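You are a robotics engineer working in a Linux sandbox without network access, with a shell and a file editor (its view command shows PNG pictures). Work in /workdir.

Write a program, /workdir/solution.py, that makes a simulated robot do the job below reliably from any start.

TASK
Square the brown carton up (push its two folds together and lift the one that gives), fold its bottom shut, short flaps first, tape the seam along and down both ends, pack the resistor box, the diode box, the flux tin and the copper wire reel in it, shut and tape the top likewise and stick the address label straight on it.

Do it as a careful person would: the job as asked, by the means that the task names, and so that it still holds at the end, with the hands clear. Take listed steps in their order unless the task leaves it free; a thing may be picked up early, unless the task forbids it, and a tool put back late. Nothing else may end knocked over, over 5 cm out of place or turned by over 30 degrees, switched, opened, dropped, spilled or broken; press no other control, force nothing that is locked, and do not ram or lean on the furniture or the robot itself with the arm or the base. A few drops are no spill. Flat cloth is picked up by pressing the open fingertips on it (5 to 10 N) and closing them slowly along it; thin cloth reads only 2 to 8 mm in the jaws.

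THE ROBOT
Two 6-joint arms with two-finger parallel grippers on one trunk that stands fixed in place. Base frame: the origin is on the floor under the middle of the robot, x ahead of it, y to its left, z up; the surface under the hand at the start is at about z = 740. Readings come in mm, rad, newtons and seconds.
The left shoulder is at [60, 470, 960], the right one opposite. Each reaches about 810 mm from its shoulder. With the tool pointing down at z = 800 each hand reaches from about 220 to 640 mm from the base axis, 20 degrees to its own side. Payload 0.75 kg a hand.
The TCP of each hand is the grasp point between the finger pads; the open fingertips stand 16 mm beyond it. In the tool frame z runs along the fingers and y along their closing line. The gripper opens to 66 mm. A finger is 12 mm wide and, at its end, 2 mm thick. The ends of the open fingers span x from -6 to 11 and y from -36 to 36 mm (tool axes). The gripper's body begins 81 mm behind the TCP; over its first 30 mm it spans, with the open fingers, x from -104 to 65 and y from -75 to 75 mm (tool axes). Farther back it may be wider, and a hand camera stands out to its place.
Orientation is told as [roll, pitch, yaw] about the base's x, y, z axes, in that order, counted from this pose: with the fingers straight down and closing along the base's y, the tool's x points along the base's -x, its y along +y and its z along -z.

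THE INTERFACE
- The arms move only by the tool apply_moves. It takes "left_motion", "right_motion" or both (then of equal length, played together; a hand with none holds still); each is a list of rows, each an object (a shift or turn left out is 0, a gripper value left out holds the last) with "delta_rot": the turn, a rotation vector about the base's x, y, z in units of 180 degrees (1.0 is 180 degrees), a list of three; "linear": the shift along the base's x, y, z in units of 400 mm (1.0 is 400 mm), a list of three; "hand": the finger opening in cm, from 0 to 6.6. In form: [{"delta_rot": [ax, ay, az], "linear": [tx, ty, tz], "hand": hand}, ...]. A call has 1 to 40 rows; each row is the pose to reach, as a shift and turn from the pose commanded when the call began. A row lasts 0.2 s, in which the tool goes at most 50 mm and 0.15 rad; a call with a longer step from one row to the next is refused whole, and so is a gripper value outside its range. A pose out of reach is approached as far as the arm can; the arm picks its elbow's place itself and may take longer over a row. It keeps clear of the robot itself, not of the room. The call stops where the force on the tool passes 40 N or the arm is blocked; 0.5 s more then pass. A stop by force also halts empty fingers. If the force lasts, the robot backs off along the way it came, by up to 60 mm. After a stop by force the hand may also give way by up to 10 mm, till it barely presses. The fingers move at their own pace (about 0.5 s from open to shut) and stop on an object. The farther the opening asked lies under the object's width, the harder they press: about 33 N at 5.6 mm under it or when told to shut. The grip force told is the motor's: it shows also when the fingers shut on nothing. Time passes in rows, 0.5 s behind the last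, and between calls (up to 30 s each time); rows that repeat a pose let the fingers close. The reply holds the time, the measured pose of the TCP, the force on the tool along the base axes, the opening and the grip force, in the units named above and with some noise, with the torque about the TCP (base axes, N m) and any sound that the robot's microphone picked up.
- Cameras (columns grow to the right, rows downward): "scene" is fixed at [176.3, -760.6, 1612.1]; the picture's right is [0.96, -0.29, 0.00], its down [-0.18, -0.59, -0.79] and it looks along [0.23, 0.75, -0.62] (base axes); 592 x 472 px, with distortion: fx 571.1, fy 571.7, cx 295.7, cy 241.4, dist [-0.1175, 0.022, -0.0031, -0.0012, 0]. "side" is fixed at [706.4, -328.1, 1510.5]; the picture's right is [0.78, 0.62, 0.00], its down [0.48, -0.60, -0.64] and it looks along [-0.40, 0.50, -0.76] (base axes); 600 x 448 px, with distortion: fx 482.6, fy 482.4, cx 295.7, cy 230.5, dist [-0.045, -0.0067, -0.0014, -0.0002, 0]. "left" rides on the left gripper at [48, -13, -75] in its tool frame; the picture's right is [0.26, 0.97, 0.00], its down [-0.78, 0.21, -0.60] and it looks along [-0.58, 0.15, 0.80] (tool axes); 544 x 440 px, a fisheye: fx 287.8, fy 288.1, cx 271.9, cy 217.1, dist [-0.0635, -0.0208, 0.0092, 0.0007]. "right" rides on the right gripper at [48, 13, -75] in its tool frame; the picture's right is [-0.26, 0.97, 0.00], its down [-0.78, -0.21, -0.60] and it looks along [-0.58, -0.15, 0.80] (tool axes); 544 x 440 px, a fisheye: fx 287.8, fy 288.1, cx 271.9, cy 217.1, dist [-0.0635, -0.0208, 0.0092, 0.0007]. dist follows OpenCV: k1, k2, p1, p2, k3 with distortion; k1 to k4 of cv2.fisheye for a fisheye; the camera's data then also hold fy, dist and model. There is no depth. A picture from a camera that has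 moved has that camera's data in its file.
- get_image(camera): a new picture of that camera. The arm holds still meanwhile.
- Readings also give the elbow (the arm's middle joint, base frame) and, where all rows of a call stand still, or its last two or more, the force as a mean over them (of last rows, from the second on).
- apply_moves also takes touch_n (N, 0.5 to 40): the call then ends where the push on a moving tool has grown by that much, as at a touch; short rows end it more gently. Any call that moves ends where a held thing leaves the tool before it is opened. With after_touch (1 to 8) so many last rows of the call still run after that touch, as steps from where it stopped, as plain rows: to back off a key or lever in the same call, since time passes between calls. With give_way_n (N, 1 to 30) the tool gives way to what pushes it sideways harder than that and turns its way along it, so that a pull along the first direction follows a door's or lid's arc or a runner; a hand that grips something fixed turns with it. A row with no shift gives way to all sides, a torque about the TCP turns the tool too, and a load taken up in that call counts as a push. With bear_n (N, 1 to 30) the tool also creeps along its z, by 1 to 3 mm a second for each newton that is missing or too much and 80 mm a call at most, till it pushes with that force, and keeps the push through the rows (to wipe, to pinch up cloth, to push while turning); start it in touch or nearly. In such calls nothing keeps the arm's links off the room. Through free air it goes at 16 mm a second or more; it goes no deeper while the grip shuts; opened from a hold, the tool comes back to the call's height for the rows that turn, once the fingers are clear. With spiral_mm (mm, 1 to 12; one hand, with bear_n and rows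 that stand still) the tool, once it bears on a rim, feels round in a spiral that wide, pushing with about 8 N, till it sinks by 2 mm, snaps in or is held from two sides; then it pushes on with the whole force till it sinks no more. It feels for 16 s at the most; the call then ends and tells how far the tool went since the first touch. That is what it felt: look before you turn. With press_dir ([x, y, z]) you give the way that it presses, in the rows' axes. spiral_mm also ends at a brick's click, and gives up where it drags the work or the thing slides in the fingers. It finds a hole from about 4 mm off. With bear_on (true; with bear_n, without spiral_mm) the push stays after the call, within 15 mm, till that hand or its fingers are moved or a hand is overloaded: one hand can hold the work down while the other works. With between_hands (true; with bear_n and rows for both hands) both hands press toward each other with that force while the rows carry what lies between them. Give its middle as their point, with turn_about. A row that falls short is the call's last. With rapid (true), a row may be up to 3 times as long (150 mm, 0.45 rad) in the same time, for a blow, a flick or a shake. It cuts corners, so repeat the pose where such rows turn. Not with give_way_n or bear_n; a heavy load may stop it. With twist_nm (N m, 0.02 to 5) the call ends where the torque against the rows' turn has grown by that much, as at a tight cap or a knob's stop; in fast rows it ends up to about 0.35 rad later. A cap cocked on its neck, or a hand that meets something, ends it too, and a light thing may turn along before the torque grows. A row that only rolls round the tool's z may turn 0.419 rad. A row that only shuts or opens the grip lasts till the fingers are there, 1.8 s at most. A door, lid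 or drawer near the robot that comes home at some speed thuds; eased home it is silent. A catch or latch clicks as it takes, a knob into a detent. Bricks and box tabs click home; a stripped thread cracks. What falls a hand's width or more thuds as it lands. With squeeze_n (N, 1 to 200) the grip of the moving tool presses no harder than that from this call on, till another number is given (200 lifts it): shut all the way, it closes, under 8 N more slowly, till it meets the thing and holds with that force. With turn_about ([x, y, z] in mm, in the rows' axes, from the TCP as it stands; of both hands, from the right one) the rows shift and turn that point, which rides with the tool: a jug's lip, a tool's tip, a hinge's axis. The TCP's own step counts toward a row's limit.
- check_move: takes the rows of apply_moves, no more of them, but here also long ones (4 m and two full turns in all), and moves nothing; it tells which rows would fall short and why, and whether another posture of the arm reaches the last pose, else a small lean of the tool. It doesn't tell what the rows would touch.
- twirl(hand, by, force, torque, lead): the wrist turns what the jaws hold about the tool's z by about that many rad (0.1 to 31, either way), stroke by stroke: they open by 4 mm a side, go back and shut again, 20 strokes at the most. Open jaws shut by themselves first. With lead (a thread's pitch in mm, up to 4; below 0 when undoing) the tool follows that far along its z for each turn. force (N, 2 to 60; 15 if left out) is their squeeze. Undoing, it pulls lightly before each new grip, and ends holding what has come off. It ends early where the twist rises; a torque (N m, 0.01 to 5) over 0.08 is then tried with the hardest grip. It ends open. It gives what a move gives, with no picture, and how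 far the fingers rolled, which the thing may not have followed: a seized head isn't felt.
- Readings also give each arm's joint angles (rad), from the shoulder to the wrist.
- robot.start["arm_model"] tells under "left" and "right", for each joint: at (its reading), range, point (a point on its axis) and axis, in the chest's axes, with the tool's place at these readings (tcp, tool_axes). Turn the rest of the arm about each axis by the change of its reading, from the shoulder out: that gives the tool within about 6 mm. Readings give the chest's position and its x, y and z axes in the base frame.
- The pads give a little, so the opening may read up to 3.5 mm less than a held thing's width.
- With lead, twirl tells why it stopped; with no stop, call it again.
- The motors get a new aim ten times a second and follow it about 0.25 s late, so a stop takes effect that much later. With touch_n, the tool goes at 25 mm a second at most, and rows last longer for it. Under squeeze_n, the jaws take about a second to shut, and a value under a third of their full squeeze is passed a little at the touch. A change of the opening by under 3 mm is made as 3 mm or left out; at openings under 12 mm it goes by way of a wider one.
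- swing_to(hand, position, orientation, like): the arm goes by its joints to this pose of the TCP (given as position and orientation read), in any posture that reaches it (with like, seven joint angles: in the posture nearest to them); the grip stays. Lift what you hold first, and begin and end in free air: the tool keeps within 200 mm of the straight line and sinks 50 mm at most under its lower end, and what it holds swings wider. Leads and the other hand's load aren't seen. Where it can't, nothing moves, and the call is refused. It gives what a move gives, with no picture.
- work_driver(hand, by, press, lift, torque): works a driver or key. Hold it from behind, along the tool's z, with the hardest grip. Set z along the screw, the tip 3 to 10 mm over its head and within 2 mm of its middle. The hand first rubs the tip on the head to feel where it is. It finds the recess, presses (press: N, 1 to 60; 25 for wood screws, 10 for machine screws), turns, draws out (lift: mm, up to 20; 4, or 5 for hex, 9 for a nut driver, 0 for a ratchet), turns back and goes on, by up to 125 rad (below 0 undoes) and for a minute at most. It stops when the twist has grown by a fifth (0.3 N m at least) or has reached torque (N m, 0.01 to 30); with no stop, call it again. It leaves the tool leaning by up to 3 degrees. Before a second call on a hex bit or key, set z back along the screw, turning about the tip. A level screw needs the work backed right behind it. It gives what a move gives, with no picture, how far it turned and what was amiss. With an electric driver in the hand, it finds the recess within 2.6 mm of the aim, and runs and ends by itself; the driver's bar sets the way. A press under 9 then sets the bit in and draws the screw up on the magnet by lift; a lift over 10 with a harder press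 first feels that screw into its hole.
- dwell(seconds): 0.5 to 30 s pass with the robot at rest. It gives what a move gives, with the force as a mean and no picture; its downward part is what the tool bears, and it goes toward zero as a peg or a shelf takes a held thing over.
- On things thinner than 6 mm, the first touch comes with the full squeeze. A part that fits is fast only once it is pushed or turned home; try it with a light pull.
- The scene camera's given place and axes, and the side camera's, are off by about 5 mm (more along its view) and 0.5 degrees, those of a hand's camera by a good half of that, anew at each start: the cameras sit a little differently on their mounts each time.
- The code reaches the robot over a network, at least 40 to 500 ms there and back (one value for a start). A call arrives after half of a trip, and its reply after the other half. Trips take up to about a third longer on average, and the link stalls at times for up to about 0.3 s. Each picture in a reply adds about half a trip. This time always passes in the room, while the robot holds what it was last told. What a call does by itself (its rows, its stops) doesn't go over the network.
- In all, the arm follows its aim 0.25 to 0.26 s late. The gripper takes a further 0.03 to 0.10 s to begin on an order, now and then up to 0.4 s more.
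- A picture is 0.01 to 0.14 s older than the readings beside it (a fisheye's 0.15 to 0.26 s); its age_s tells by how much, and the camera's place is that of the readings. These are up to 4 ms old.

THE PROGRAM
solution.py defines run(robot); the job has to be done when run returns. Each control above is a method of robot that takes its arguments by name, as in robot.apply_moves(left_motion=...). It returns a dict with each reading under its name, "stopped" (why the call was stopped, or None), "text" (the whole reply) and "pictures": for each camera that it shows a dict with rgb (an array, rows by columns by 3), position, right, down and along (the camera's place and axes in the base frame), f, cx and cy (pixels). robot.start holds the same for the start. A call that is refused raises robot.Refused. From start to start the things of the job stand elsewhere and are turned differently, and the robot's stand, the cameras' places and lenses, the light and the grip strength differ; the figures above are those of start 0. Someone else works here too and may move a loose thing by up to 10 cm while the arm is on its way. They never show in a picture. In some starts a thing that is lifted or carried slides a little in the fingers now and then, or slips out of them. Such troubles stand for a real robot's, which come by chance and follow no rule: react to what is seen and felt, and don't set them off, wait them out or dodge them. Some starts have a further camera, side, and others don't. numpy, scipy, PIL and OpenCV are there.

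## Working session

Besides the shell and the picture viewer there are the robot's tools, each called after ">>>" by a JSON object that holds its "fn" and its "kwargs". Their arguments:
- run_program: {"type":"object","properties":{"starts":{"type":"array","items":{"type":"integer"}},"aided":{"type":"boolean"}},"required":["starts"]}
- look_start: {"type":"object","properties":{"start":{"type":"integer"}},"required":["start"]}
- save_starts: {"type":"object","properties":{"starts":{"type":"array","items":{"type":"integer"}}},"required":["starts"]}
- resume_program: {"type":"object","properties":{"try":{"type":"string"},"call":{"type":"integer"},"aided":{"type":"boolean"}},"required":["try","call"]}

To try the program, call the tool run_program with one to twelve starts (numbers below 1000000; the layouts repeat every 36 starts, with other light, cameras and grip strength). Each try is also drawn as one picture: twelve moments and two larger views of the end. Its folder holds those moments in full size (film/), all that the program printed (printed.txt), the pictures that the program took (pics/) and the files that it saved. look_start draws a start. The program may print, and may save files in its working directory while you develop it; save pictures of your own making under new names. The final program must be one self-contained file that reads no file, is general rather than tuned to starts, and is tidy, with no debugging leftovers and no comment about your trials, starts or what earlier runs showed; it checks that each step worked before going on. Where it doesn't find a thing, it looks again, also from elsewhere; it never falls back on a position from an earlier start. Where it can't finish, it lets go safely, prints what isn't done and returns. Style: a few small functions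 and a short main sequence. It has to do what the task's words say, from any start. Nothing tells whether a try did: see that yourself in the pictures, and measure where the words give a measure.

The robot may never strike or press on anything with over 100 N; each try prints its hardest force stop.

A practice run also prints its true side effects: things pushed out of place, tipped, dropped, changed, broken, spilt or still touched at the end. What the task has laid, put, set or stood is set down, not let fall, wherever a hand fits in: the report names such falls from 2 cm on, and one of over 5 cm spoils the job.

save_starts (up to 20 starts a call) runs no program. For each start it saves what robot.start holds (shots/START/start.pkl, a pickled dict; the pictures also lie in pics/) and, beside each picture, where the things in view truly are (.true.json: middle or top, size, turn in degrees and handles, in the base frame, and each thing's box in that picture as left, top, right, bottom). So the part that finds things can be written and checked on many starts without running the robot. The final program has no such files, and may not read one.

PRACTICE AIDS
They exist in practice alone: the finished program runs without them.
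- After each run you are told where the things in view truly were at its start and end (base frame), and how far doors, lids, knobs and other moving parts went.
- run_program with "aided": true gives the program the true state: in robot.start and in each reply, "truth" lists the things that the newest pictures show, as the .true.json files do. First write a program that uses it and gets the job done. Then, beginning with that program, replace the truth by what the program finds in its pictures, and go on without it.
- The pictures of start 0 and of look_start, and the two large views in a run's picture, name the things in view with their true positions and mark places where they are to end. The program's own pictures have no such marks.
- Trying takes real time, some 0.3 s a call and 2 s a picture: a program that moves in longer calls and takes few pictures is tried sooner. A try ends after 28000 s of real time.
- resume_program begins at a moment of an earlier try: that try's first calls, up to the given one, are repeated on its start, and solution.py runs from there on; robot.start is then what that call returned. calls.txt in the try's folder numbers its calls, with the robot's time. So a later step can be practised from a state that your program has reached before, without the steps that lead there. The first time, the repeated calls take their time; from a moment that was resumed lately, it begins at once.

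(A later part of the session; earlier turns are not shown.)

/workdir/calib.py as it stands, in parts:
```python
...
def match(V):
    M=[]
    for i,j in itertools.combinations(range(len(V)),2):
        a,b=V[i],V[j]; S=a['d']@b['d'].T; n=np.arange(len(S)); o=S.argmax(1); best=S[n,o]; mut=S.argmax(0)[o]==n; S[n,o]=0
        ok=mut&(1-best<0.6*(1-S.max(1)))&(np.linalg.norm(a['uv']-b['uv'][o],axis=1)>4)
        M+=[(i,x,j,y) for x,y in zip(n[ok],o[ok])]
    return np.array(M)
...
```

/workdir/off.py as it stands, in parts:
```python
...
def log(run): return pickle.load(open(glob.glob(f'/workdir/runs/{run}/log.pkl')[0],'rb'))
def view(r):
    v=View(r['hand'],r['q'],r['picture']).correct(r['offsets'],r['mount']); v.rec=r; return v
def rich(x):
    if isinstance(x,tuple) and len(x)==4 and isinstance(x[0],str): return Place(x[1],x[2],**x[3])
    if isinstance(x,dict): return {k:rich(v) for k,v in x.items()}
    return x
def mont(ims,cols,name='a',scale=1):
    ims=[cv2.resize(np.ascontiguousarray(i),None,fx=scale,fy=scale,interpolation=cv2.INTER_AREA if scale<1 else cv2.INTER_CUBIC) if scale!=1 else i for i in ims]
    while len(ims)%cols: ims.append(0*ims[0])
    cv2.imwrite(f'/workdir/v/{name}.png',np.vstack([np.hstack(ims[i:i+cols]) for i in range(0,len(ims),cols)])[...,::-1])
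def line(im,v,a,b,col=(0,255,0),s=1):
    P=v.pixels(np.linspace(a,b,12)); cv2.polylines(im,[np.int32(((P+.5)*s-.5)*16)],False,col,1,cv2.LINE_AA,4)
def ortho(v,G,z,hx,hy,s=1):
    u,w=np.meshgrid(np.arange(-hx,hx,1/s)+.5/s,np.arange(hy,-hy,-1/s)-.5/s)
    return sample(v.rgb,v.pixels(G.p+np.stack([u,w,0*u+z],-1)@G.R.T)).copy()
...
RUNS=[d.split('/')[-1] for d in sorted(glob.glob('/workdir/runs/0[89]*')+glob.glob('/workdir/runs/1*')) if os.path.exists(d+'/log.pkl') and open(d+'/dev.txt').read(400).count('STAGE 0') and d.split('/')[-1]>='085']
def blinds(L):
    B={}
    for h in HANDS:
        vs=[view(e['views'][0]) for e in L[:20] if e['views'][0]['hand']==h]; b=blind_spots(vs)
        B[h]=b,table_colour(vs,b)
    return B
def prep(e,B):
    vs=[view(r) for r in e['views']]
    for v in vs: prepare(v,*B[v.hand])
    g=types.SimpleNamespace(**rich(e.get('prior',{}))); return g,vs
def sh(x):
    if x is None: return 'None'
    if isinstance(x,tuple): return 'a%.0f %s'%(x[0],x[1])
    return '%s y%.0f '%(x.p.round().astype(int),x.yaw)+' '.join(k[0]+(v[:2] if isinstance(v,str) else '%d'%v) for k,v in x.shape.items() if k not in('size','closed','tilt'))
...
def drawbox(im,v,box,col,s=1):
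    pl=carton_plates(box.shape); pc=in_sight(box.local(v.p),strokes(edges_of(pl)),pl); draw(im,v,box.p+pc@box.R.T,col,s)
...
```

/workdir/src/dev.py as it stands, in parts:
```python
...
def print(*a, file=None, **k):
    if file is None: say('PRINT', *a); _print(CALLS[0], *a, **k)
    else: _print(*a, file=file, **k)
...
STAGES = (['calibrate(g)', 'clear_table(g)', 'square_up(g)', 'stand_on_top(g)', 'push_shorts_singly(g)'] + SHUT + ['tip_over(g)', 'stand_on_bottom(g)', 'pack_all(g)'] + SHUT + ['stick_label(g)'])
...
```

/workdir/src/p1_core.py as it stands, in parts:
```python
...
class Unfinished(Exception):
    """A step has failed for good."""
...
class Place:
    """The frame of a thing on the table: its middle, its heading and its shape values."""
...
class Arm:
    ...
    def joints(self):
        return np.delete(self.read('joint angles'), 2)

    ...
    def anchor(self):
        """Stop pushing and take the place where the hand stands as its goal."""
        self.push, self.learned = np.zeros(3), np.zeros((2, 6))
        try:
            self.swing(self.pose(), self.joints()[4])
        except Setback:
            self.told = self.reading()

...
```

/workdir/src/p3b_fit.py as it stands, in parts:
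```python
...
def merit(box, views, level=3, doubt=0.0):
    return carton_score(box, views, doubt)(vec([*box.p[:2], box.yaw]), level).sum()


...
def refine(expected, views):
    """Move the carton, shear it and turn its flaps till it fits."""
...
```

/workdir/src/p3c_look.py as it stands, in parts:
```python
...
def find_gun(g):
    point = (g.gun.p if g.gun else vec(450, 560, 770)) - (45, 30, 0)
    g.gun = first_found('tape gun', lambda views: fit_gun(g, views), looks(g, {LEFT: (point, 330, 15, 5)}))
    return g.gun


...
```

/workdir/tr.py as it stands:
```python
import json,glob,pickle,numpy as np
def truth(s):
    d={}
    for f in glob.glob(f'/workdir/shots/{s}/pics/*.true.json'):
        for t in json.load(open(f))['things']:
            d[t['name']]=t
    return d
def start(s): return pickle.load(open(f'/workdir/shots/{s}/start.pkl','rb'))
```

>>> {"fn": "resume_program", "kwargs": {"try": "096_start11", "call": 435, "aided": true}}

```text
start 11: the program ran to its end; ended at 850 s after 6 calls; force stops 0; side effects: pc gun is still touched; picture: runs/102_start11/film.png
truly, at the start (base frame, mm): resistor box middle [330.0, 131.0, 755.0], turned -6.0 degrees; brown carton inside top [471.0, 393.0, 818.0], turned -90.0 degrees; diode box middle [440.0, 62.0, 754.0], turned 129.0 degrees; flux tin middle [408.0, -56.0, 753.0], turned -114.0 degrees; copper wire reel middle [310.0, -6.0, 756.0], turned -13.0 degrees; address label middle [550.0, 47.0, 815.0], turned -80.0 degrees; black banana plug middle [329.0, -142.0, 746.0], turned 90.0 degrees; blue banana plug middle [391.0, -139.0, 746.0], turned 90.0 degrees; green banana plug middle [298.0, -175.0, 746.0], turned 90.0 degrees; red banana plug middle [360.0, -177.0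, 746.0], turned 90.0 degrees; yellow banana plug middle [422.0, -173.0, 746.0], turned 90.0 degrees; brown carton front bottom flap middle [426.0, 392.0, 742.0], turned to 0.0 degrees (shut 90.0, open 0.0); brown carton right bottom flap middle [432.0, 207.0, 744.0], turned to -0.0 degrees (shut 90.0, open 0.0); brown carton left bottom flap middle [430.0, 428.0, 748.0], turned to 0.0 degrees (shut 90.0, open 0.0); brown carton back bottom flap middle [427.0, 243.0, 751.0], turned to 0.0 degrees (shut 90.0, open 0.0); label feeder middle [575.0, 51.0, 777.0], turned -80.0 degrees
truly, at the end (base frame, mm): brown carton middle [426.0, 128.0, 866.0], turned 34.0 degrees; resistor box middle [338.0, -75.0, 755.0], turned 0.0 degrees; brown carton inside top [382.0, 191.0, 911.0], turned 34.0 degrees; diode box middle [449.0, -4.0, 754.0], turned 150.0 degrees; flux tin middle [481.0, -78.0, 753.0], turned -55.0 degrees; copper wire reel middle [310.0, -6.0, 756.0], turned -13.0 degrees; address label middle [550.0, 47.0, 815.0], turned -80.0 degrees; red tape gun middle [576.0, 598.0, 916.0], turned -9.0 degrees; green banana plug middle [298.0, -175.0, 746.0], turned 90.0 degrees; red banana plug middle [360.0, -177.0, 746.0], turned 90.0 degrees; black banana plug middle [329.0, -142.0, 746.0], turned 90.0 degrees; yellow banana plug middle [422.0, -173.0, 746.0], turned 90.0 degrees; blue banana plug middle [391.0, -139.0, 746.0], turned 90.0 degrees; carton leaflet middle [778.0, 380.0, 873.0], turned -87.0 degrees; brown carton right wall middle [477.0, 256.0, 866.0], turned to 87.4 degrees (shut 90.0, open 0.0); brown carton right bottom flap middle [445.0, 236.0, 910.0], turned to 95.4 degrees (shut 90.0, open 0.0)
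truly, parts that move: brown carton front bottom flap turns from 90 (shut) to 0 (open) degrees: 0 at the start, 0 to 0 on the way, 0 at the end; brown carton right bottom flap turns from 90 (shut) to 0 (open) degrees: -0 at the start, -0 to 95.4 on the way, 95.4 at the end; brown carton left bottom flap turns from 90 (shut) to 0 (open) degrees: 0 at the start, 0 to 0 on the way, 0 at the end; brown carton back bottom flap turns from 90 (shut) to 0 (open) degrees: 0 at the start, 0 to 90.2 on the way, 90.2 at the end; brown carton right wall turns from 90 (shut) to 0 (open) degrees: 87.4 at the start, 87.4 to 87.4 on the way, 87.4 at the end
367 no drop
367 Not done: held stage 7
```

View /workdir/v/a.png

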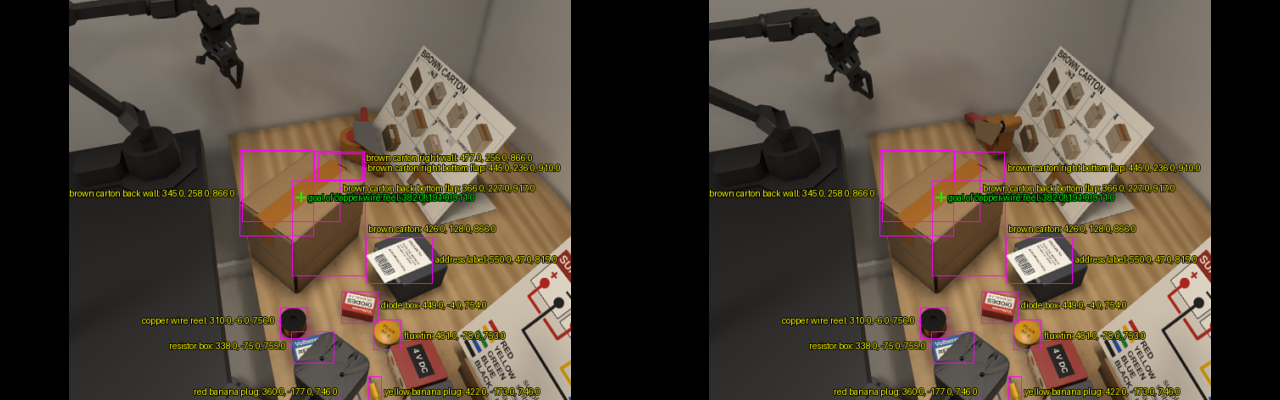

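```bash
cd /workdir; cat > t33.py <<'E'
from off import *
ims=[]
for r in [r for r in RUNS if r[:3] in ('095','096')]:
    L=log(r); es=[e for e in L if e['kind']=='carton' and e['where'].startswith('stand_on_top')]
    if not es: continue
    e=es[0]; B=blinds(L); g,vs=prep(e,B); box=refine(g.carton,vs)
    q=merit(box,vs)/(merit(box,vs)-merit(box,vs,doubt=1))
    print(r,len(vs),sh(box),'| true',sh(rich(e['true'])),'q%.2f'%q,[v.tool[0].round() for v in vs])
    if r in('096_start21','096_start23'):
        for v in vs: im=v.rgb.copy(); drawbox(im,v,box,(0,255,0)); ims.append(im)
mont(ims,2,scale=1.2)
E
python3 t33.py
```

```text
095_start12 2 [376 186 866] y33 lst s79 n3 f3 r-1 l0 | true [382 183 866] y32 lst s80 n0 f0 r0 l0 q0.68 [array([ 279.,    6., 1107.]), array([ 382.,  -43., 1128.])]
095_start13 2 [375 181 866] y32 lst s80 n2 f2 r0 l0 | true [374 186 866] y33 lst s81 n0 f0 r0 l0 q0.70 [array([ 279.,    6., 1106.]), array([ 382.,  -44., 1128.])]
095_start14 2 [377 187 866] y32 lst s76 n3 f1 r0 l0 | true [382 186 867] y32 lst s77 n0 f0 r0 l0 q0.77 [array([ 279.,    7., 1107.]), array([ 383.,  -43., 1127.])]
095_start15 2 [373 183 866] y33 lst s80 n3 f1 r0 l0 | true [371 182 866] y33 lst s80 n0 f0 r0 l0 q0.82 [array([ 278.,    6., 1108.]), array([ 383.,  -44., 1129.])]
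095_start16 2 [376 185 866] y33 lst s78 n2 f-2 r-1 l-3 | true [372 185 867] y33 lst s78 n0 f0 r0 l0 q0.78 [array([ 277.,    8., 1107.]), array([ 380.,  -43., 1128.])]
095_start17 2 [376 186 866] y32 lst s78 n3 f0 r0 l2 | true [370 190 866] y33 lst s79 n0 f0 r0 l0 q0.63 [array([ 279.,    7., 1107.]), array([ 383.,  -42., 1127.])]
095_start18 2 [377 186 866] y32 lst s79 n1 f0 r0 l2 | true [366 185 866] y32 lst s77 n0 f0 r0 l0 q0.68 [array([ 279.,    7., 1106.]), array([ 382.,  -43., 1128.])]
095_start19 2 [377 184 866] y33 lst s80 n-1 f1 r0 l1 | true [375 179 866] y32 lst s80 n0 f0 r0 l0 q0.78 [array([ 279.,    5., 1107.]), array([ 383.,  -42., 1128.])]
095_start20 2 [373 183 866] y32 lst s80 n3 f0 r-1 l3 | true [381 183 866] y32 lst s81 n0 f0 r0 l0 q0.71 [array([ 278.,    7., 1106.]), array([ 382.,  -44., 1129.])]
095_start22 2 [378 187 866] y33 lst s83 n0 f4 r0 l0 | true [381 182 866] y32 lst s83 n0 f0 r0 l0 q0.75 [array([ 279.,    6., 1107.]), array([ 380.,  -43., 1129.])]
096_start0 2 [374 179 866] y33 lst s78 n0 f4 r0 l0 | true [376 183 867] y32 lst s78 n0 f0 r0 l0 q0.75 [array([ 279.,    6., 1108.]), array([ 381.,  -43., 1128.])]
096_start11 2 [373 183 866] y32 lst s76 n2 f3 r0 l2 | true [372 184 866] y33 lst s77 n0 f0 r0 l0 q0.71 [array([ 277.,    7., 1107.]), array([ 381.,  -42., 1129.])]
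096_start14 2 [377 187 866] y34 lst s80 n0 f3 r0 l0 | true [382 185 866] y32 lst s80 n0 f0 r0 l0 q0.74 [array([ 279.,    7., 1107.]), array([ 383.,  -43., 1128.])]
096_start15 2 [374 183 866] y33 lst s79 n3 f0 r0 l0 | true [374 184 866] y33 lst s81 n0 f0 r0 l0 q0.81 [array([ 282.,    6., 1106.]), array([ 383.,  -42., 1128.])]
096_start18 2 [379 188 866] y32 lst s78 n1 f0 r0 l2 | true [367 186 866] y32 lst s78 n0 f0 r0 l0 q0.69 [array([ 277.,    7., 1107.]), array([ 383.,  -44., 1128.])]
096_start21 2 [377 185 866] y32 lst s81 n1 f-2 r0 l-2 | true [382 184 867] y32 lst s82 n0 f0 r0 l0 q0.55 [array([ 278.,   10., 1107.]), array([ 382.,  -43., 1128.])]
096_start23 2 [376 185 866] y32 lst s80 n1 f-3 r0 l-3 | true [372 178 867] y32 lst s80 n0 f0 r0 l0 q0.57 [array([ 278.,    8., 1109.]), array([ 383.,  -42., 1128.])]
096_start24 2 [374 128 866] y27 lst s71 n0 f6 r-55 l-25 | true [393 172 893] y33 lst s69 n0 f-5 r0 l21 q0.19 [array([ 280.,    4., 1106.]), array([ 383.,  -44., 1128.])]
096_start25 2 [378 182 866] y32 lst s79 n2 f-1 r1 l-1 | true [382 181 866] y32 lst s80 n0 f0 r0 l0 q0.73 [array([ 278.,    7., 1108.]), array([ 383.,  -42., 1129.])]
096_start26 2 [375 185 866] y33 lst s80 n0 f3 r0 l0 | true [374 180 866] y32 lst s79 n0 f0 r0 l0 q0.70 [array([ 282.,    8., 1106.]), array([ 384.,  -44., 1128.])]
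096_start27 2 [375 181 866] y32 lst s79 n3 f1 r0 l1 | true [381 180 866] y33 lst s80 n0 f0 r0 l0 q0.75 [array([ 279.,    6., 1107.]), array([ 382.,  -42., 1128.])]
096_start8 2 [374 182 866] y31 lst s79 n2 f3 r0 l0 | true [376 186 866] y32 lst s80 n0 f0 r0 l0 q0.66 [array([ 278.,    7., 1106.]), array([ 381.,  -42., 1127.])]
```

View /workdir/v/a.png

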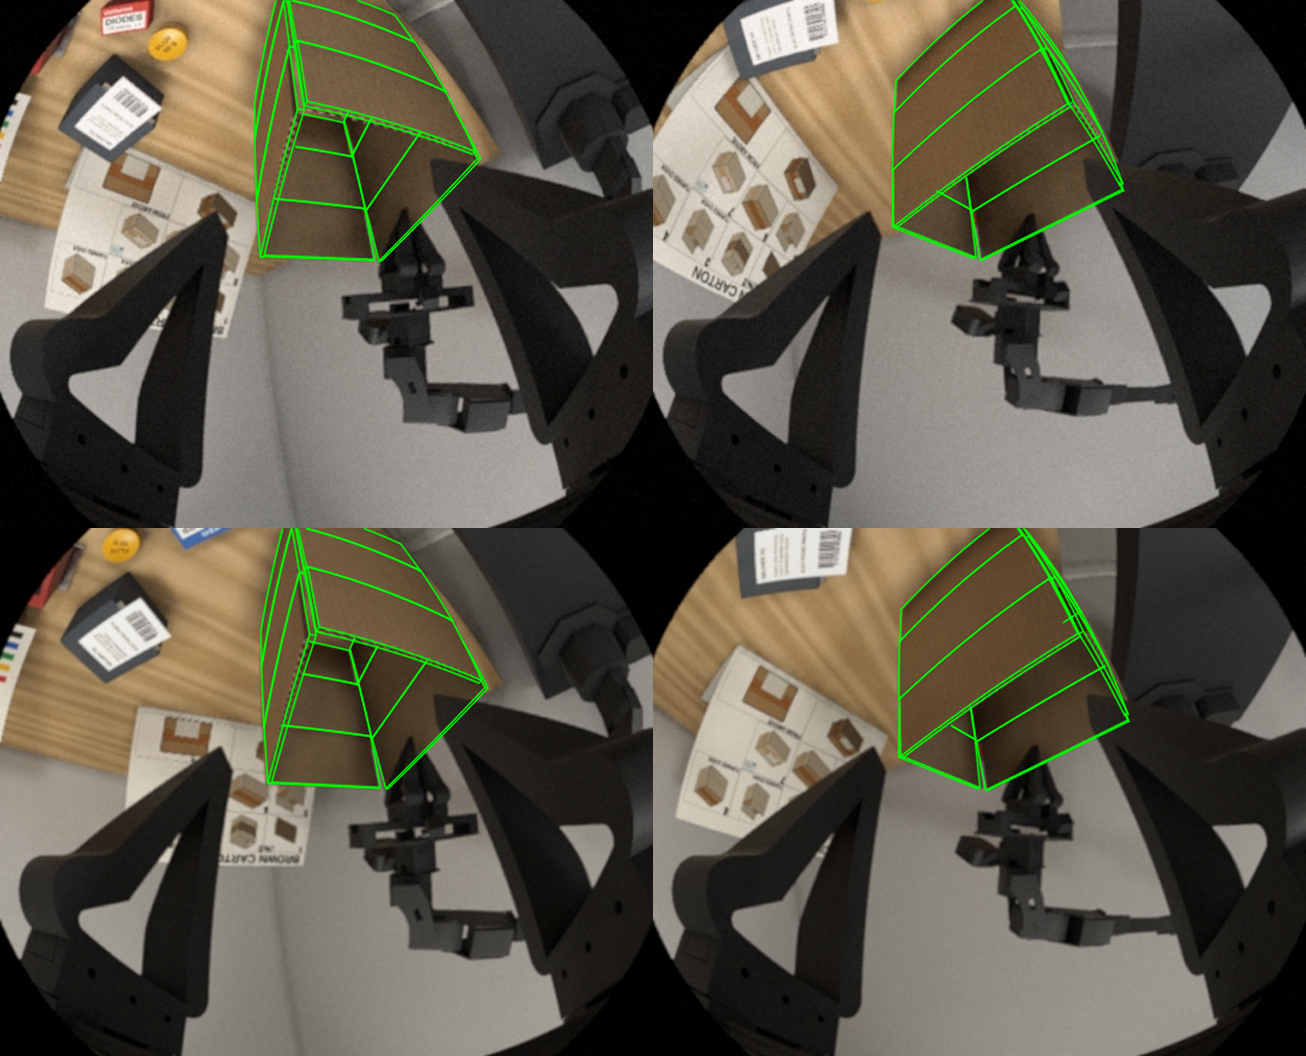

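```bash
cd /workdir; cat > t33.py <<'E'
from off import *
import re
rows=[]
for r in [r for r in RUNS if r[:3] in ('094','095','096')]:
    for l in open(f'runs/{r}/dev.txt'):
        m=re.match(r'(\d+) (\S*) carton TRUE (.*) GOT (.*) q(-?\d+)',l)
        if m and 's2 ' not in m[4]: rows.append((int(m[5]),r,m[1],m[2],m[4][:50]))
rows.sort()
print(len(rows),np.percentile([r[0] for r in rows],[5,25,50]))
for r in [r for r in rows if r[4]!='None'][:22]: print(*r)
Q=[]
for r in [r for r in RUNS if r[:3] in ('096',)][:8]:
    L=log(r); B=blinds(L)
    for e in L:
        if e['kind']!='carton' or not e['prior']['seen']: continue
        if abs(e['prior']['seen'][1][2]-e['prior']['carton'][1][2])>5 and e['prior']['seen'][3]['shear']>10:
            g,vs=prep(e,B); box=refine(g.seen,vs); Q.append((e['where'][:12],round(merit(box,vs)/(merit(box,vs)-merit(box,vs,doubt=1)),2)))
print(Q)
E
python3 t33.py
```

```text
842 [71. 85. 93.]
58 096_start24 272 stand_on_top/find_carton 349,277,818 y-53 llying s70 c0 n0 f0 r0 l0
60 094_start4 177 stand_on_top/find_carton 372,184,866 y31 lstanding s79 c0 n4 f0 r0 l6
60 094_start6 217 stand_on_top/find_carton 377,186,866 y33 lstanding s78 c0 n2 f3 r-2 l1
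62 094_start3 211 stand_on_top/find_carton 371,183,866 y32 lstanding s74 c0 n0 f0 r0 l-1
63 095_start17 203 stand_on_top/find_carton 376,186,866 y32 lstanding s78 c0 n3 f0 r0 l2
63 096_start23 269 stand_on_top/find_carton 374,180,866 y32 lstanding s81 c0 n0 f-1 r-3 l1
63 096_start23 470 tip_over/find_carton 399,201,866 y-0 lstanding s87 c0 n96 f96 r90 l90
66 096_start8 194 stand_on_top/find_carton 374,182,866 y31 lstanding s79 c0 n2 f3 r0 l0
67 094_start8 200 stand_on_top/find_carton 375,182,866 y32 lstanding s79 c0 n3 f2 r0 l1
67 094_start9 170 stand_on_top/find_carton 379,185,866 y33 lstanding s78 c0 n0 f4 r1 l0
68 094_start3 388 tip_over/find_carton 421,199,866 y-0 lstanding s88 c0 n99 f98 r90 l90
68 094_start4 521 pack_all/pack/find_carton 342,292,792 y4 lstanding s93 c1 n-1 f1 r-48 l-52
68 095_start12 190 stand_on_top/find_carton 376,186,866 y33 lstanding s79 c0 n3 f3 r-1 l0
68 095_start17 426 stand_on_bottom/find_carton 384,188,792 y30 lstanding s91 c1 n0 f-1 r0 l0
68 095_start18 167 stand_on_top/find_carton 377,186,866 y32 lstanding s79 c0 n1 f0 r0 l2
68 096_start0 716 pack_all/pack_goods/unpacked/find_carton 345,282,792 y7 lstanding s91 c1 n-1 f-2 r-51 l-55
68 096_start23 505 stand_on_bottom/find_carton 384,187,792 y29 lstanding s92 c1 n0 f-2 r-2 l0
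69 094_start4 497 pack_all/pack/find_carton 344,288,792 y5 lstanding s92 c1 n1 f0 r-48 l-52
69 095_start13 392 tip_over/find_carton 395,196,854 y4 lon end s90 c1 n0 f0 r0 l0
69 096_start0 652 pack_all/pack_goods/unpacked/find_carton 345,282,792 y7 lstanding s91 c1 n-1 f-2 r-51 l-54
69 096_start18 174 stand_on_top/find_carton 379,188,866 y32 lstanding s78 c0 n1 f0 r0 l2
69 096_start23 453 tape/untaped/find_carton 376,182,866 y31 lstanding s89 c0 n96 f96 r90 l90
[('stand_on_top', np.float64(0.28)), ('tip_over/fin', np.float64(0.37)), ('stand_on_bot', np.float64(0.25)), ('stand_on_top', np.float64(0.18)), ('tip_over/fin', np.float64(0.34)), ('stand_on_bot', np.float64(0.24)), ('stand_on_top', np.float64(0.22)), ('tip_over/fin', np.float64(0.36)), ('stand_on_bot', np.float64(0.28)), ('stand_on_top', np.float64(0.3)), ('tip_over/fin', np.float64(0.32)), ('stand_on_bot', np.float64(0.33)), ('stand_on_top', np.float64(0.22)), ('tip_over/fin', np.float64(0.36)), ('stand_on_bot', np.float64(0.2)), ('stand_on_top', np.float64(0.19)), ('stand_on_top', np.float64(0.14)), ('stand_on_top', np.float64(0.2)), ('tip_over/fin', np.float64(0.29)), ('stand_on_bot', np.float64(0.23)), ('stand_on_top', np.float64(0.16)), ('stand_on_top', np.float64(0.13)), ('stand_on_top', np.float64(0.2)), ('tip_over/fin', np.float64(0.29)), ('stand_on_bot', np.float64(0.23)), ('stand_on_top', np.float64(0.24)), ('stand_on_top', np.float64(0.17)), ('stand_on_top', np.float64(0.31)), ('stand_on_top', np.float64(0.52)), ('stand_on_top', np.float64(0.57)), ('stand_on_top', np.float64(0.32)), ('stand_on_top', np.float64(0.58))]
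```

```bash
cd /workdir; cat src/dry.py; cat ed.py
```

```text
# offline kinematic dry run: python3 src/dry.py layout [verbose]
import sys,time; sys.path.insert(0,'/workdir')
for f in ('p1_core','p2_camera','p3_find','p3b_fit','p3c_look','p4_steps','p5_main'): exec(compile(open(f'/workdir/src/{f}.py').read(),f,'exec'))
from tr import truth,start
import pickle
np.set_printoptions(precision=2,suppress=True,linewidth=170)
def where():
    f=sys._getframe(); o=[]
    while f:
        if f.f_code.co_filename in('p4_steps','p3c_look') and f.f_code.co_name not in('attempt','<lambda>','first_found','looks'): o.append(f.f_code.co_name)
        if f.f_code.co_name=='travel' and 'travel' not in o: o.append('travel')
        f=f.f_back
    return '/'.join(o[::-1])
class Fake:
    class Refused(Exception): pass
    def __init__(s,n):
        st=start(n%36); s.q={h:np.delete(st[h+'_joint angles'],2) for h in HANDS}; s.w={h:66 for h in HANDS}; s.t=0; s.n=0; s.worst={}; s.start=s.reply(); s.T=truth(n%36); s.pics=0; rng=np.random.default_rng(n); c=rng.normal(0,5,3)*(1,1,0)*(n>35)
        for t in s.T.values():
            if 'centre' in t: t['centre']=t['centre']+c+rng.normal(0,2,3)*(1,1,0)*(n>35)
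        n%=36
        T=s.T; pl=[t for k,t in T.items() if 'black banana' in k]; s.dx=50*(n in(17,24,29))-50*(n==15); s.dy=50*(n in (11,12,14,16,24,26,29,31,32))
    def reply(s):
        r=dict(stopped=None,text='heard: rip, rip',t=s.t)
        for h in HANDS:
            p,R=forward(h,s.q[h]); r.update({h+'_position':p,h+'_orientation':Rotation.from_matrix(R@DOWN).as_euler('xyz'),h+'_joint angles':np.insert(s.q[h],2,0),h+'_gripper_width':s.w[h]})
        return r
    def note(s,k,v): key=(where(),k); s.worst[key]=min(s.worst.get(key,1e9),v)
    def check(s,hs):
        B={h:arm_balls(h,s.q[h]) for h in HANDS}; a,b=B.values(); s.note('gap',(norm(a[:,None,:3]-b[:,:3])-a[:,None,3]-b[:,3]).min()+10)
        for h in hs:
            b=B[h]; body=np.vstack([b[:15],b[17:19],b[21:]]); g=s.g
            s.note(h[0]+'lim',200*leeway(s.q[h])); s.note(h[0]+'wall',(640+s.dy-b[:,1]-b[:,3]).min()); s.note(h[0]+'card',((670+s.dx+np.maximum(b[:,2]-740,0)*.4-b[:,0])*.93-b[:,3]).min())
            s.note(h[0]+'plate',clearance(b[:-2],[(vec(0,0,700),np.eye(3),vec(150,600,133))]+BASES)); s.note(h[0]+'table',(body[:,2]-body[:,3]-740).min()); s.note(h[0]+'rear',b[23,0]+80)
            if g.label: s.note(h[0]+'feeder',clearance(b,fixtures(g)))
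            goods=[block_of(p) for k,p in g.known.items() if k in GOODS]
            if goods and not any(k in where() for k in('park','pack')): s.note(h[0]+'goods',clearance(b,goods)+5)
            if g.carton and ('travel' in where() or 'label' in where() or 'pick' in where() or 'gun' in where()): s.note(h[0]+'carton',clearance(b if 'travel' in where() else body,g.blocks))
    def apply_moves(s,**m):
        s.n+=1; base={k[:-7]:forward(k[:-7],s.q[k[:-7]]) for k in m}
        for rows in zip(*m.values()):
            for h,r in zip(base,rows):
                q=inverse(h,(base[h][0]+400*vec(*r['linear']),cv2.Rodrigues(np.pi*vec(*r['delta_rot']))[0]@base[h][1]),s.q[h][4]); s.note(h[0]+'jump',100*(.6-abs(q-s.q[h]).max())); s.q[h]=q
                if 'hand' in r: s.w[h]=max(10*r['hand'],(22 if 'gun' in where() or 'roll' in where() else 48 if 'pick' in where() else 4))
            s.t+=.2; s.check(base)
        s.t+=.8; return s.reply()
    def swing_to(s,hand,position,orientation,like): s.n+=1; s.t+=2; s.q[hand]=inverse(hand,(vec(*position),Rotation.from_euler('xyz',orientation).as_matrix()@DOWN),like[5]); return s.reply()
    def dwell(s,seconds): s.n+=1; s.t+=seconds; return s.reply()
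def photograph(arm): arm.rig.robot.pics+=1; arm.rig.robot.n+=2; arm.blind=np.zeros(1,bool); return arm
def prepare(v,*a): return v
def blind_spots(v): return np.zeros(1,bool)
def table_colour(v,b): return 0
def fit_errors(v): return np.zeros((2,12)),1
def fit_good(g,name,v):
    t=g.robot.T.get(name,{'centre':[300,0,755],'yaw':90}); return g.known.get(name) or Place(t['centre'],t['yaw'],size=GOODS[name])
def fit_packed(g,n,v): return n in DONE
DONE=set(); _pack=pack
def pack(g,n): _pack(g,n); DONE.add(n)
def fit_stuck(g,v): return g.carton
def fit_label(g,v): t=g.robot.T['address label']; return Place(t['centre'],t['yaw']+90)
def fit_gun(g,v): t=g.robot.T.get('red tape gun',{'centre':[443+g.robot.dx,550+g.robot.dy,769],'yaw':0}); return Place(t['centre'],t['yaw'])
def fit_grip(g,v): return hanging(122)
def fit_carton(g,v):
    if g.carton: return g.carton.shifted()
    t=g.robot.T['brown carton inside']; yaw=t['yaw']+90; return carton_at(vec(*t['top'][:2],745)+turn(Z,yaw)@(45,-75,0),yaw,lie='lying',shear=2)
def tape_seen(b,v): return np.ones(19,bool)
_pf=press_folds
def press_folds(*a): return 0*_pf(*a)
_slide=slide
def slide(arm,a,b,f):
    _slide(arm,a,b,f); g=arm.rig
    if f==6:
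        n=min(g.known,key=lambda n:norm(g.known[n].p-a[0])); g.known[n]=Place(g.known[n].p+b[0]-a[0],g.known[n].yaw,**g.known[n].shape); print(' RAKE',n[0],arm.hand[0],end='')
_ps=parking_spot
LAST=[None]
def parking_spot(*a): r=_ps(*a); LAST[0]=r[1]; return r
_sd=set_down
def set_down(arm,p,above):
    _sd(arm,p,above); g=arm.rig
    if above==110: g.known[next(n for n in GOODS if GOODS[n]==LAST[0].shape['size'])]=LAST[0]
_park=park
def park(g,name,*x):
    b=g.known[name]; r=_park(g,name,*x); a=g.known[name]
    if a is not b or not r: print(' ',name[0],'%d,%d'%tuple(b.p[:2]),'>%d,%d,%d'%(*a.p[:2],a.yaw) if r else 'NOROOM',end='')
    return r
_Rig=Rig
def Rig(robot): robot.g=_Rig(robot); return robot.g
def rooms(g):
    o=[]; g.carton=carton_at((355,285,792.5),5,closed=True,left=-50,right=-50)
    while g.known:
        r,n=max((best_grasp(LEFT,g.known[n],obstacles(g,n))[0],n) for n in GOODS if n in g.known); o.append('%s%d%s'%(n[0],r,'WAY'*int(in_the_way(g,outline(g.known[n],0))))); del g.known[n]
    print(' |',*o,end='')
if len(sys.argv)>2 and sys.argv[2]=='park': JOB=JOB[1:2]+(rooms,)
elif len(sys.argv)>2 and sys.argv[2]=='pack': JOB=JOB[1:2]+(lambda g:setattr(g,'carton',carton_at((345,285,792.5),5,closed=True,left=-50,right=-50)),pack_goods,lambda g:setattr(g,'carton',carton_at((378,186,792.5),35,closed=True,left=90,right=90,near=90,far=90)),stick_label)
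elif len(sys.argv)>2: JOB=JOB[1:]
for n in eval('('+sys.argv[1]+',)'):
    r=Fake(n); DONE.clear(); t=time.time(); print(n,end=''); run(r); print('  calls',r.n,'pics',r.pics,'t',round(r.t),'cpu',round(time.time()-t)); by={}
    for (w,k),v in r.worst.items():
        if v<12 and not(k.endswith('carton') and v>0): by.setdefault(w,[]).append('%s %d'%(k,v))
    for w,l in by.items(): print('     ',w,':',', '.join(l))
# from ed import *; f('p4_steps'); sub(a,b); between(a,b,new); save()
S={}
def f(name): save(); S['p']=f'/workdir/src/{name}.py'; S['s']=open(S['p']).read()
def sub(a,b,n=1):
    c=S['s'].count(a); assert c>=1,('missing',a); assert n==0 or c==n,('count',c,a)
    S['s']=S['s'].replace(a,b)
def between(a,b,new):
    s=S['s']; i=s.index(a); j=s.index(b,i) if b else len(s); S['s']=s[:i]+new+s[j:]
def save():
    if S: open(S['p'],'w').write(S['s'])
```

```bash
cd /workdir; tail -3 runs/097_start11/calls.txt; python3 - <<'E'
from tr import truth
o=[]
for n in range(36):
    T=truth(n); dy=50*(n in (11,12,14,16,24,26,29,31,32)); t=T.get('red tape gun'); l=T['address label']
    o.append('%d:%s L%d,%d'%(n,'%d/%d'%(640+dy-t['centre'][1],t['yaw']) if t else '-',*l['centre'][:2]))
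print(*o)
E
cat > src/x4.py <<'E'
def expt(g):
    for a in g.arms.values(): a.q = a.joints()
    for a in g.arms.values(): a.anchor()
    g.gun = Place((545, 634, 769), 0)
    try: find_gun(g)
    except Setback: pass
    raise Unfinished('end')
STAGES[7] = 'expt(g)'
E
python3 mk.py quit=1 resume=096_start11:7 x=x4
```

```text
449 849.9 s apply_moves
450 850.7 s swing_to
451 851.5 s swing_to
0:92/3 L490,-16 1:97/-2 L575,-29 2:91/-1 L545,-37 3:- L584,-27 4:- L579,-29 5:86/1 L551,-7 6:92/4 L556,4 7:101/-1 L585,-26 8:- L565,-47 9:88/-1 L573,-23 10:103/0 L556,-50 11:- L550,47 12:90/0 L545,25 13:90/0 L545,-25 14:- L555,65 15:- L504,-41 16:- L561,-16 17:85/0 L610,-43 18:- L542,-64 19:- L589,-52 20:91/-1 L549,13 21:99/0 L560,-25 22:- L545,-25 23:83/-1 L538,-31 24:99/1 L558,74 25:91/-3 L561,2 26:- L530,-24 27:97/-3 L555,-63 28:- L549,-23 29:87/-1 L586,70 30:87/-2 L569,-45 31:- L521,40 32:90/-3 L575,7 33:92/4 L565,20 34:- L565,-12 35:- L550,10
resume 096_start11 call 361
```

>>> {"fn": "resume_program", "kwargs": {"try": "097_start11", "call": 451, "aided": true}}

```text
start 11: the program ran to its end; ended at 863 s after 11 calls; force stops 0; side effects: none; picture: runs/103_start11/film.png
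truly, at the start (base frame, mm): resistor box middle [330.0, 131.0, 755.0], turned -6.0 degrees; brown carton inside top [471.0, 393.0, 818.0], turned -90.0 degrees; diode box middle [440.0, 62.0, 754.0], turned 129.0 degrees; flux tin middle [408.0, -56.0, 753.0], turned -114.0 degrees; copper wire reel middle [310.0, -6.0, 756.0], turned -13.0 degrees; address label middle [550.0, 47.0, 815.0], turned -80.0 degrees; black banana plug middle [329.0, -142.0, 746.0], turned 90.0 degrees; blue banana plug middle [391.0, -139.0, 746.0], turned 90.0 degrees; green banana plug middle [298.0, -175.0, 746.0], turned 90.0 degrees; red banana plug middle [360.0, -177.0, 746.0], turned 90.0 degrees; yellow banana plug middle [422.0, -173.0, 746.0], turned 90.0 degrees; brown carton front bottom flap middle [426.0, 392.0, 742.0], turned to 0.0 degrees (shut 90.0, open 0.0); brown carton right bottom flap middle [432.0, 207.0, 744.0], turned to -0.0 degrees (shut 90.0, open 0.0); brown carton left bottom flap middle [430.0, 428.0, 748.0], turned to 0.0 degrees (shut 90.0, open 0.0); brown carton back bottom flap middle [427.0, 243.0, 751.0], turned to 0.0 degrees (shut 90.0, open 0.0); label feeder middle [575.0, 51.0, 777.0], turned -80.0 degrees
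truly, at the end (base frame, mm): brown carton middle [426.0, 128.0, 866.0], turned 34.0 degrees; resistor box middle [338.0, -75.0, 755.0], turned 0.0 degrees; brown carton inside top [382.0, 191.0, 911.0], turned 34.0 degrees; diode box middle [449.0, -4.0, 754.0], turned 150.0 degrees; flux tin middle [481.0, -78.0, 753.0], turned -55.0 degrees; copper wire reel middle [310.0, -6.0, 756.0], turned -13.0 degrees; address label middle [550.0, 47.0, 815.0], turned -80.0 degrees; red tape gun middle [431.0, 504.0, 769.0], turned 3.0 degrees; green banana plug middle [298.0, -175.0, 746.0], turned 90.0 degrees; red banana plug middle [360.0, -177.0, 746.0], turned 90.0 degrees; black banana plug middle [329.0, -142.0, 746.0], turned 90.0 degrees; brown carton back wall middle [345.0, 258.0, 866.0], turned to 92.6 degrees (shut 90.0, open 0.0); yellow banana plug middle [422.0, -173.0, 746.0], turned 90.0 degrees; brown carton back bottom flap middle [366.0, 227.0, 917.0], turned to 90.2 degrees (shut 90.0, open 0.0); blue banana plug middle [391.0, -139.0, 746.0], turned 90.0 degrees; brown carton right bottom flap middle [445.0, 236.0, 910.0], turned to 95.4 degrees (shut 90.0, open 0.0)
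truly, parts that move: brown carton front bottom flap turns from 90 (shut) to 0 (open) degrees: 0 at the start, 0 to 0 on the way, 0 at the end; brown carton right bottom flap turns from 90 (shut) to 0 (open) degrees: -0 at the start, -0 to 95.4 on the way, 95.4 at the end; brown carton left bottom flap turns from 90 (shut) to 0 (open) degrees: 0 at the start, 0 to 0 on the way, 0 at the end; brown carton back bottom flap turns from 90 (shut) to 0 (open) degrees: 0 at the start, 0 to 90.2 on the way, 90.2 at the end; brown carton right wall turns from 90 (shut) to 0 (open) degrees: 87.4 at the start, 87.4 to 87.4 on the way, 87.4 at the end; brown carton back wall turns from 90 (shut) to 0 (open) degrees: 92.6 at the start, 92.6 to 92.6 on the way, 92.6 at the end; brown carton back top flap turns from 90 (shut) to 0 (open) degrees: -0.8 at the start, -0.8 to -0.8 on the way, -0.8 at the end
372 Not done: end stage 7
```

```bash
cd /workdir; cat > t33.py <<'E'
from off import *
L=log('103_start11'); ims=[]
for e in L[:3]:
    v=view(e['views'][0]); print(e['T'].get('red tape gun'))
    G=Place((545,634,767),1); im=ortho(v,G,27,180,90,2.2)
    for x in range(-150,151,50): cv2.line(im,(int((x+180)*2.2),0),(int((x+180)*2.2),400),(0,255,0),1)
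    for y in range(-50,51,50): cv2.line(im,(0,int((90-y)*2.2)),(800,int((90-y)*2.2)),(0,255,0),1)
    ims+=[cv2.resize(v.rgb,(792,641))[:396],im]
mont(ims,2)
E
python3 t33.py
```

```text
{'name': 'red tape gun', 'centre': [431.0, 504.0, 769.0], 'size': [307.0, 125.0, 58.0], 'yaw': 3.0, 'tilt': 0, 'foot_top_z': [740.0, 798.0], 'handles': [[339.0, 482.0, 769.0]]}
{'name': 'red tape gun', 'centre': [431.0, 504.0, 769.0], 'size': [307.0, 125.0, 58.0], 'yaw': 3.0, 'tilt': 0, 'foot_top_z': [740.0, 798.0], 'handles': [[339.0, 482.0, 769.0]]}
{'name': 'red tape gun', 'centre': [431.0, 504.0, 769.0], 'size': [307.0, 125.0, 58.0], 'yaw': 3.0, 'tilt': 0, 'foot_top_z': [740.0, 798.0], 'handles': [[339.0, 482.0, 769.0]]}
```

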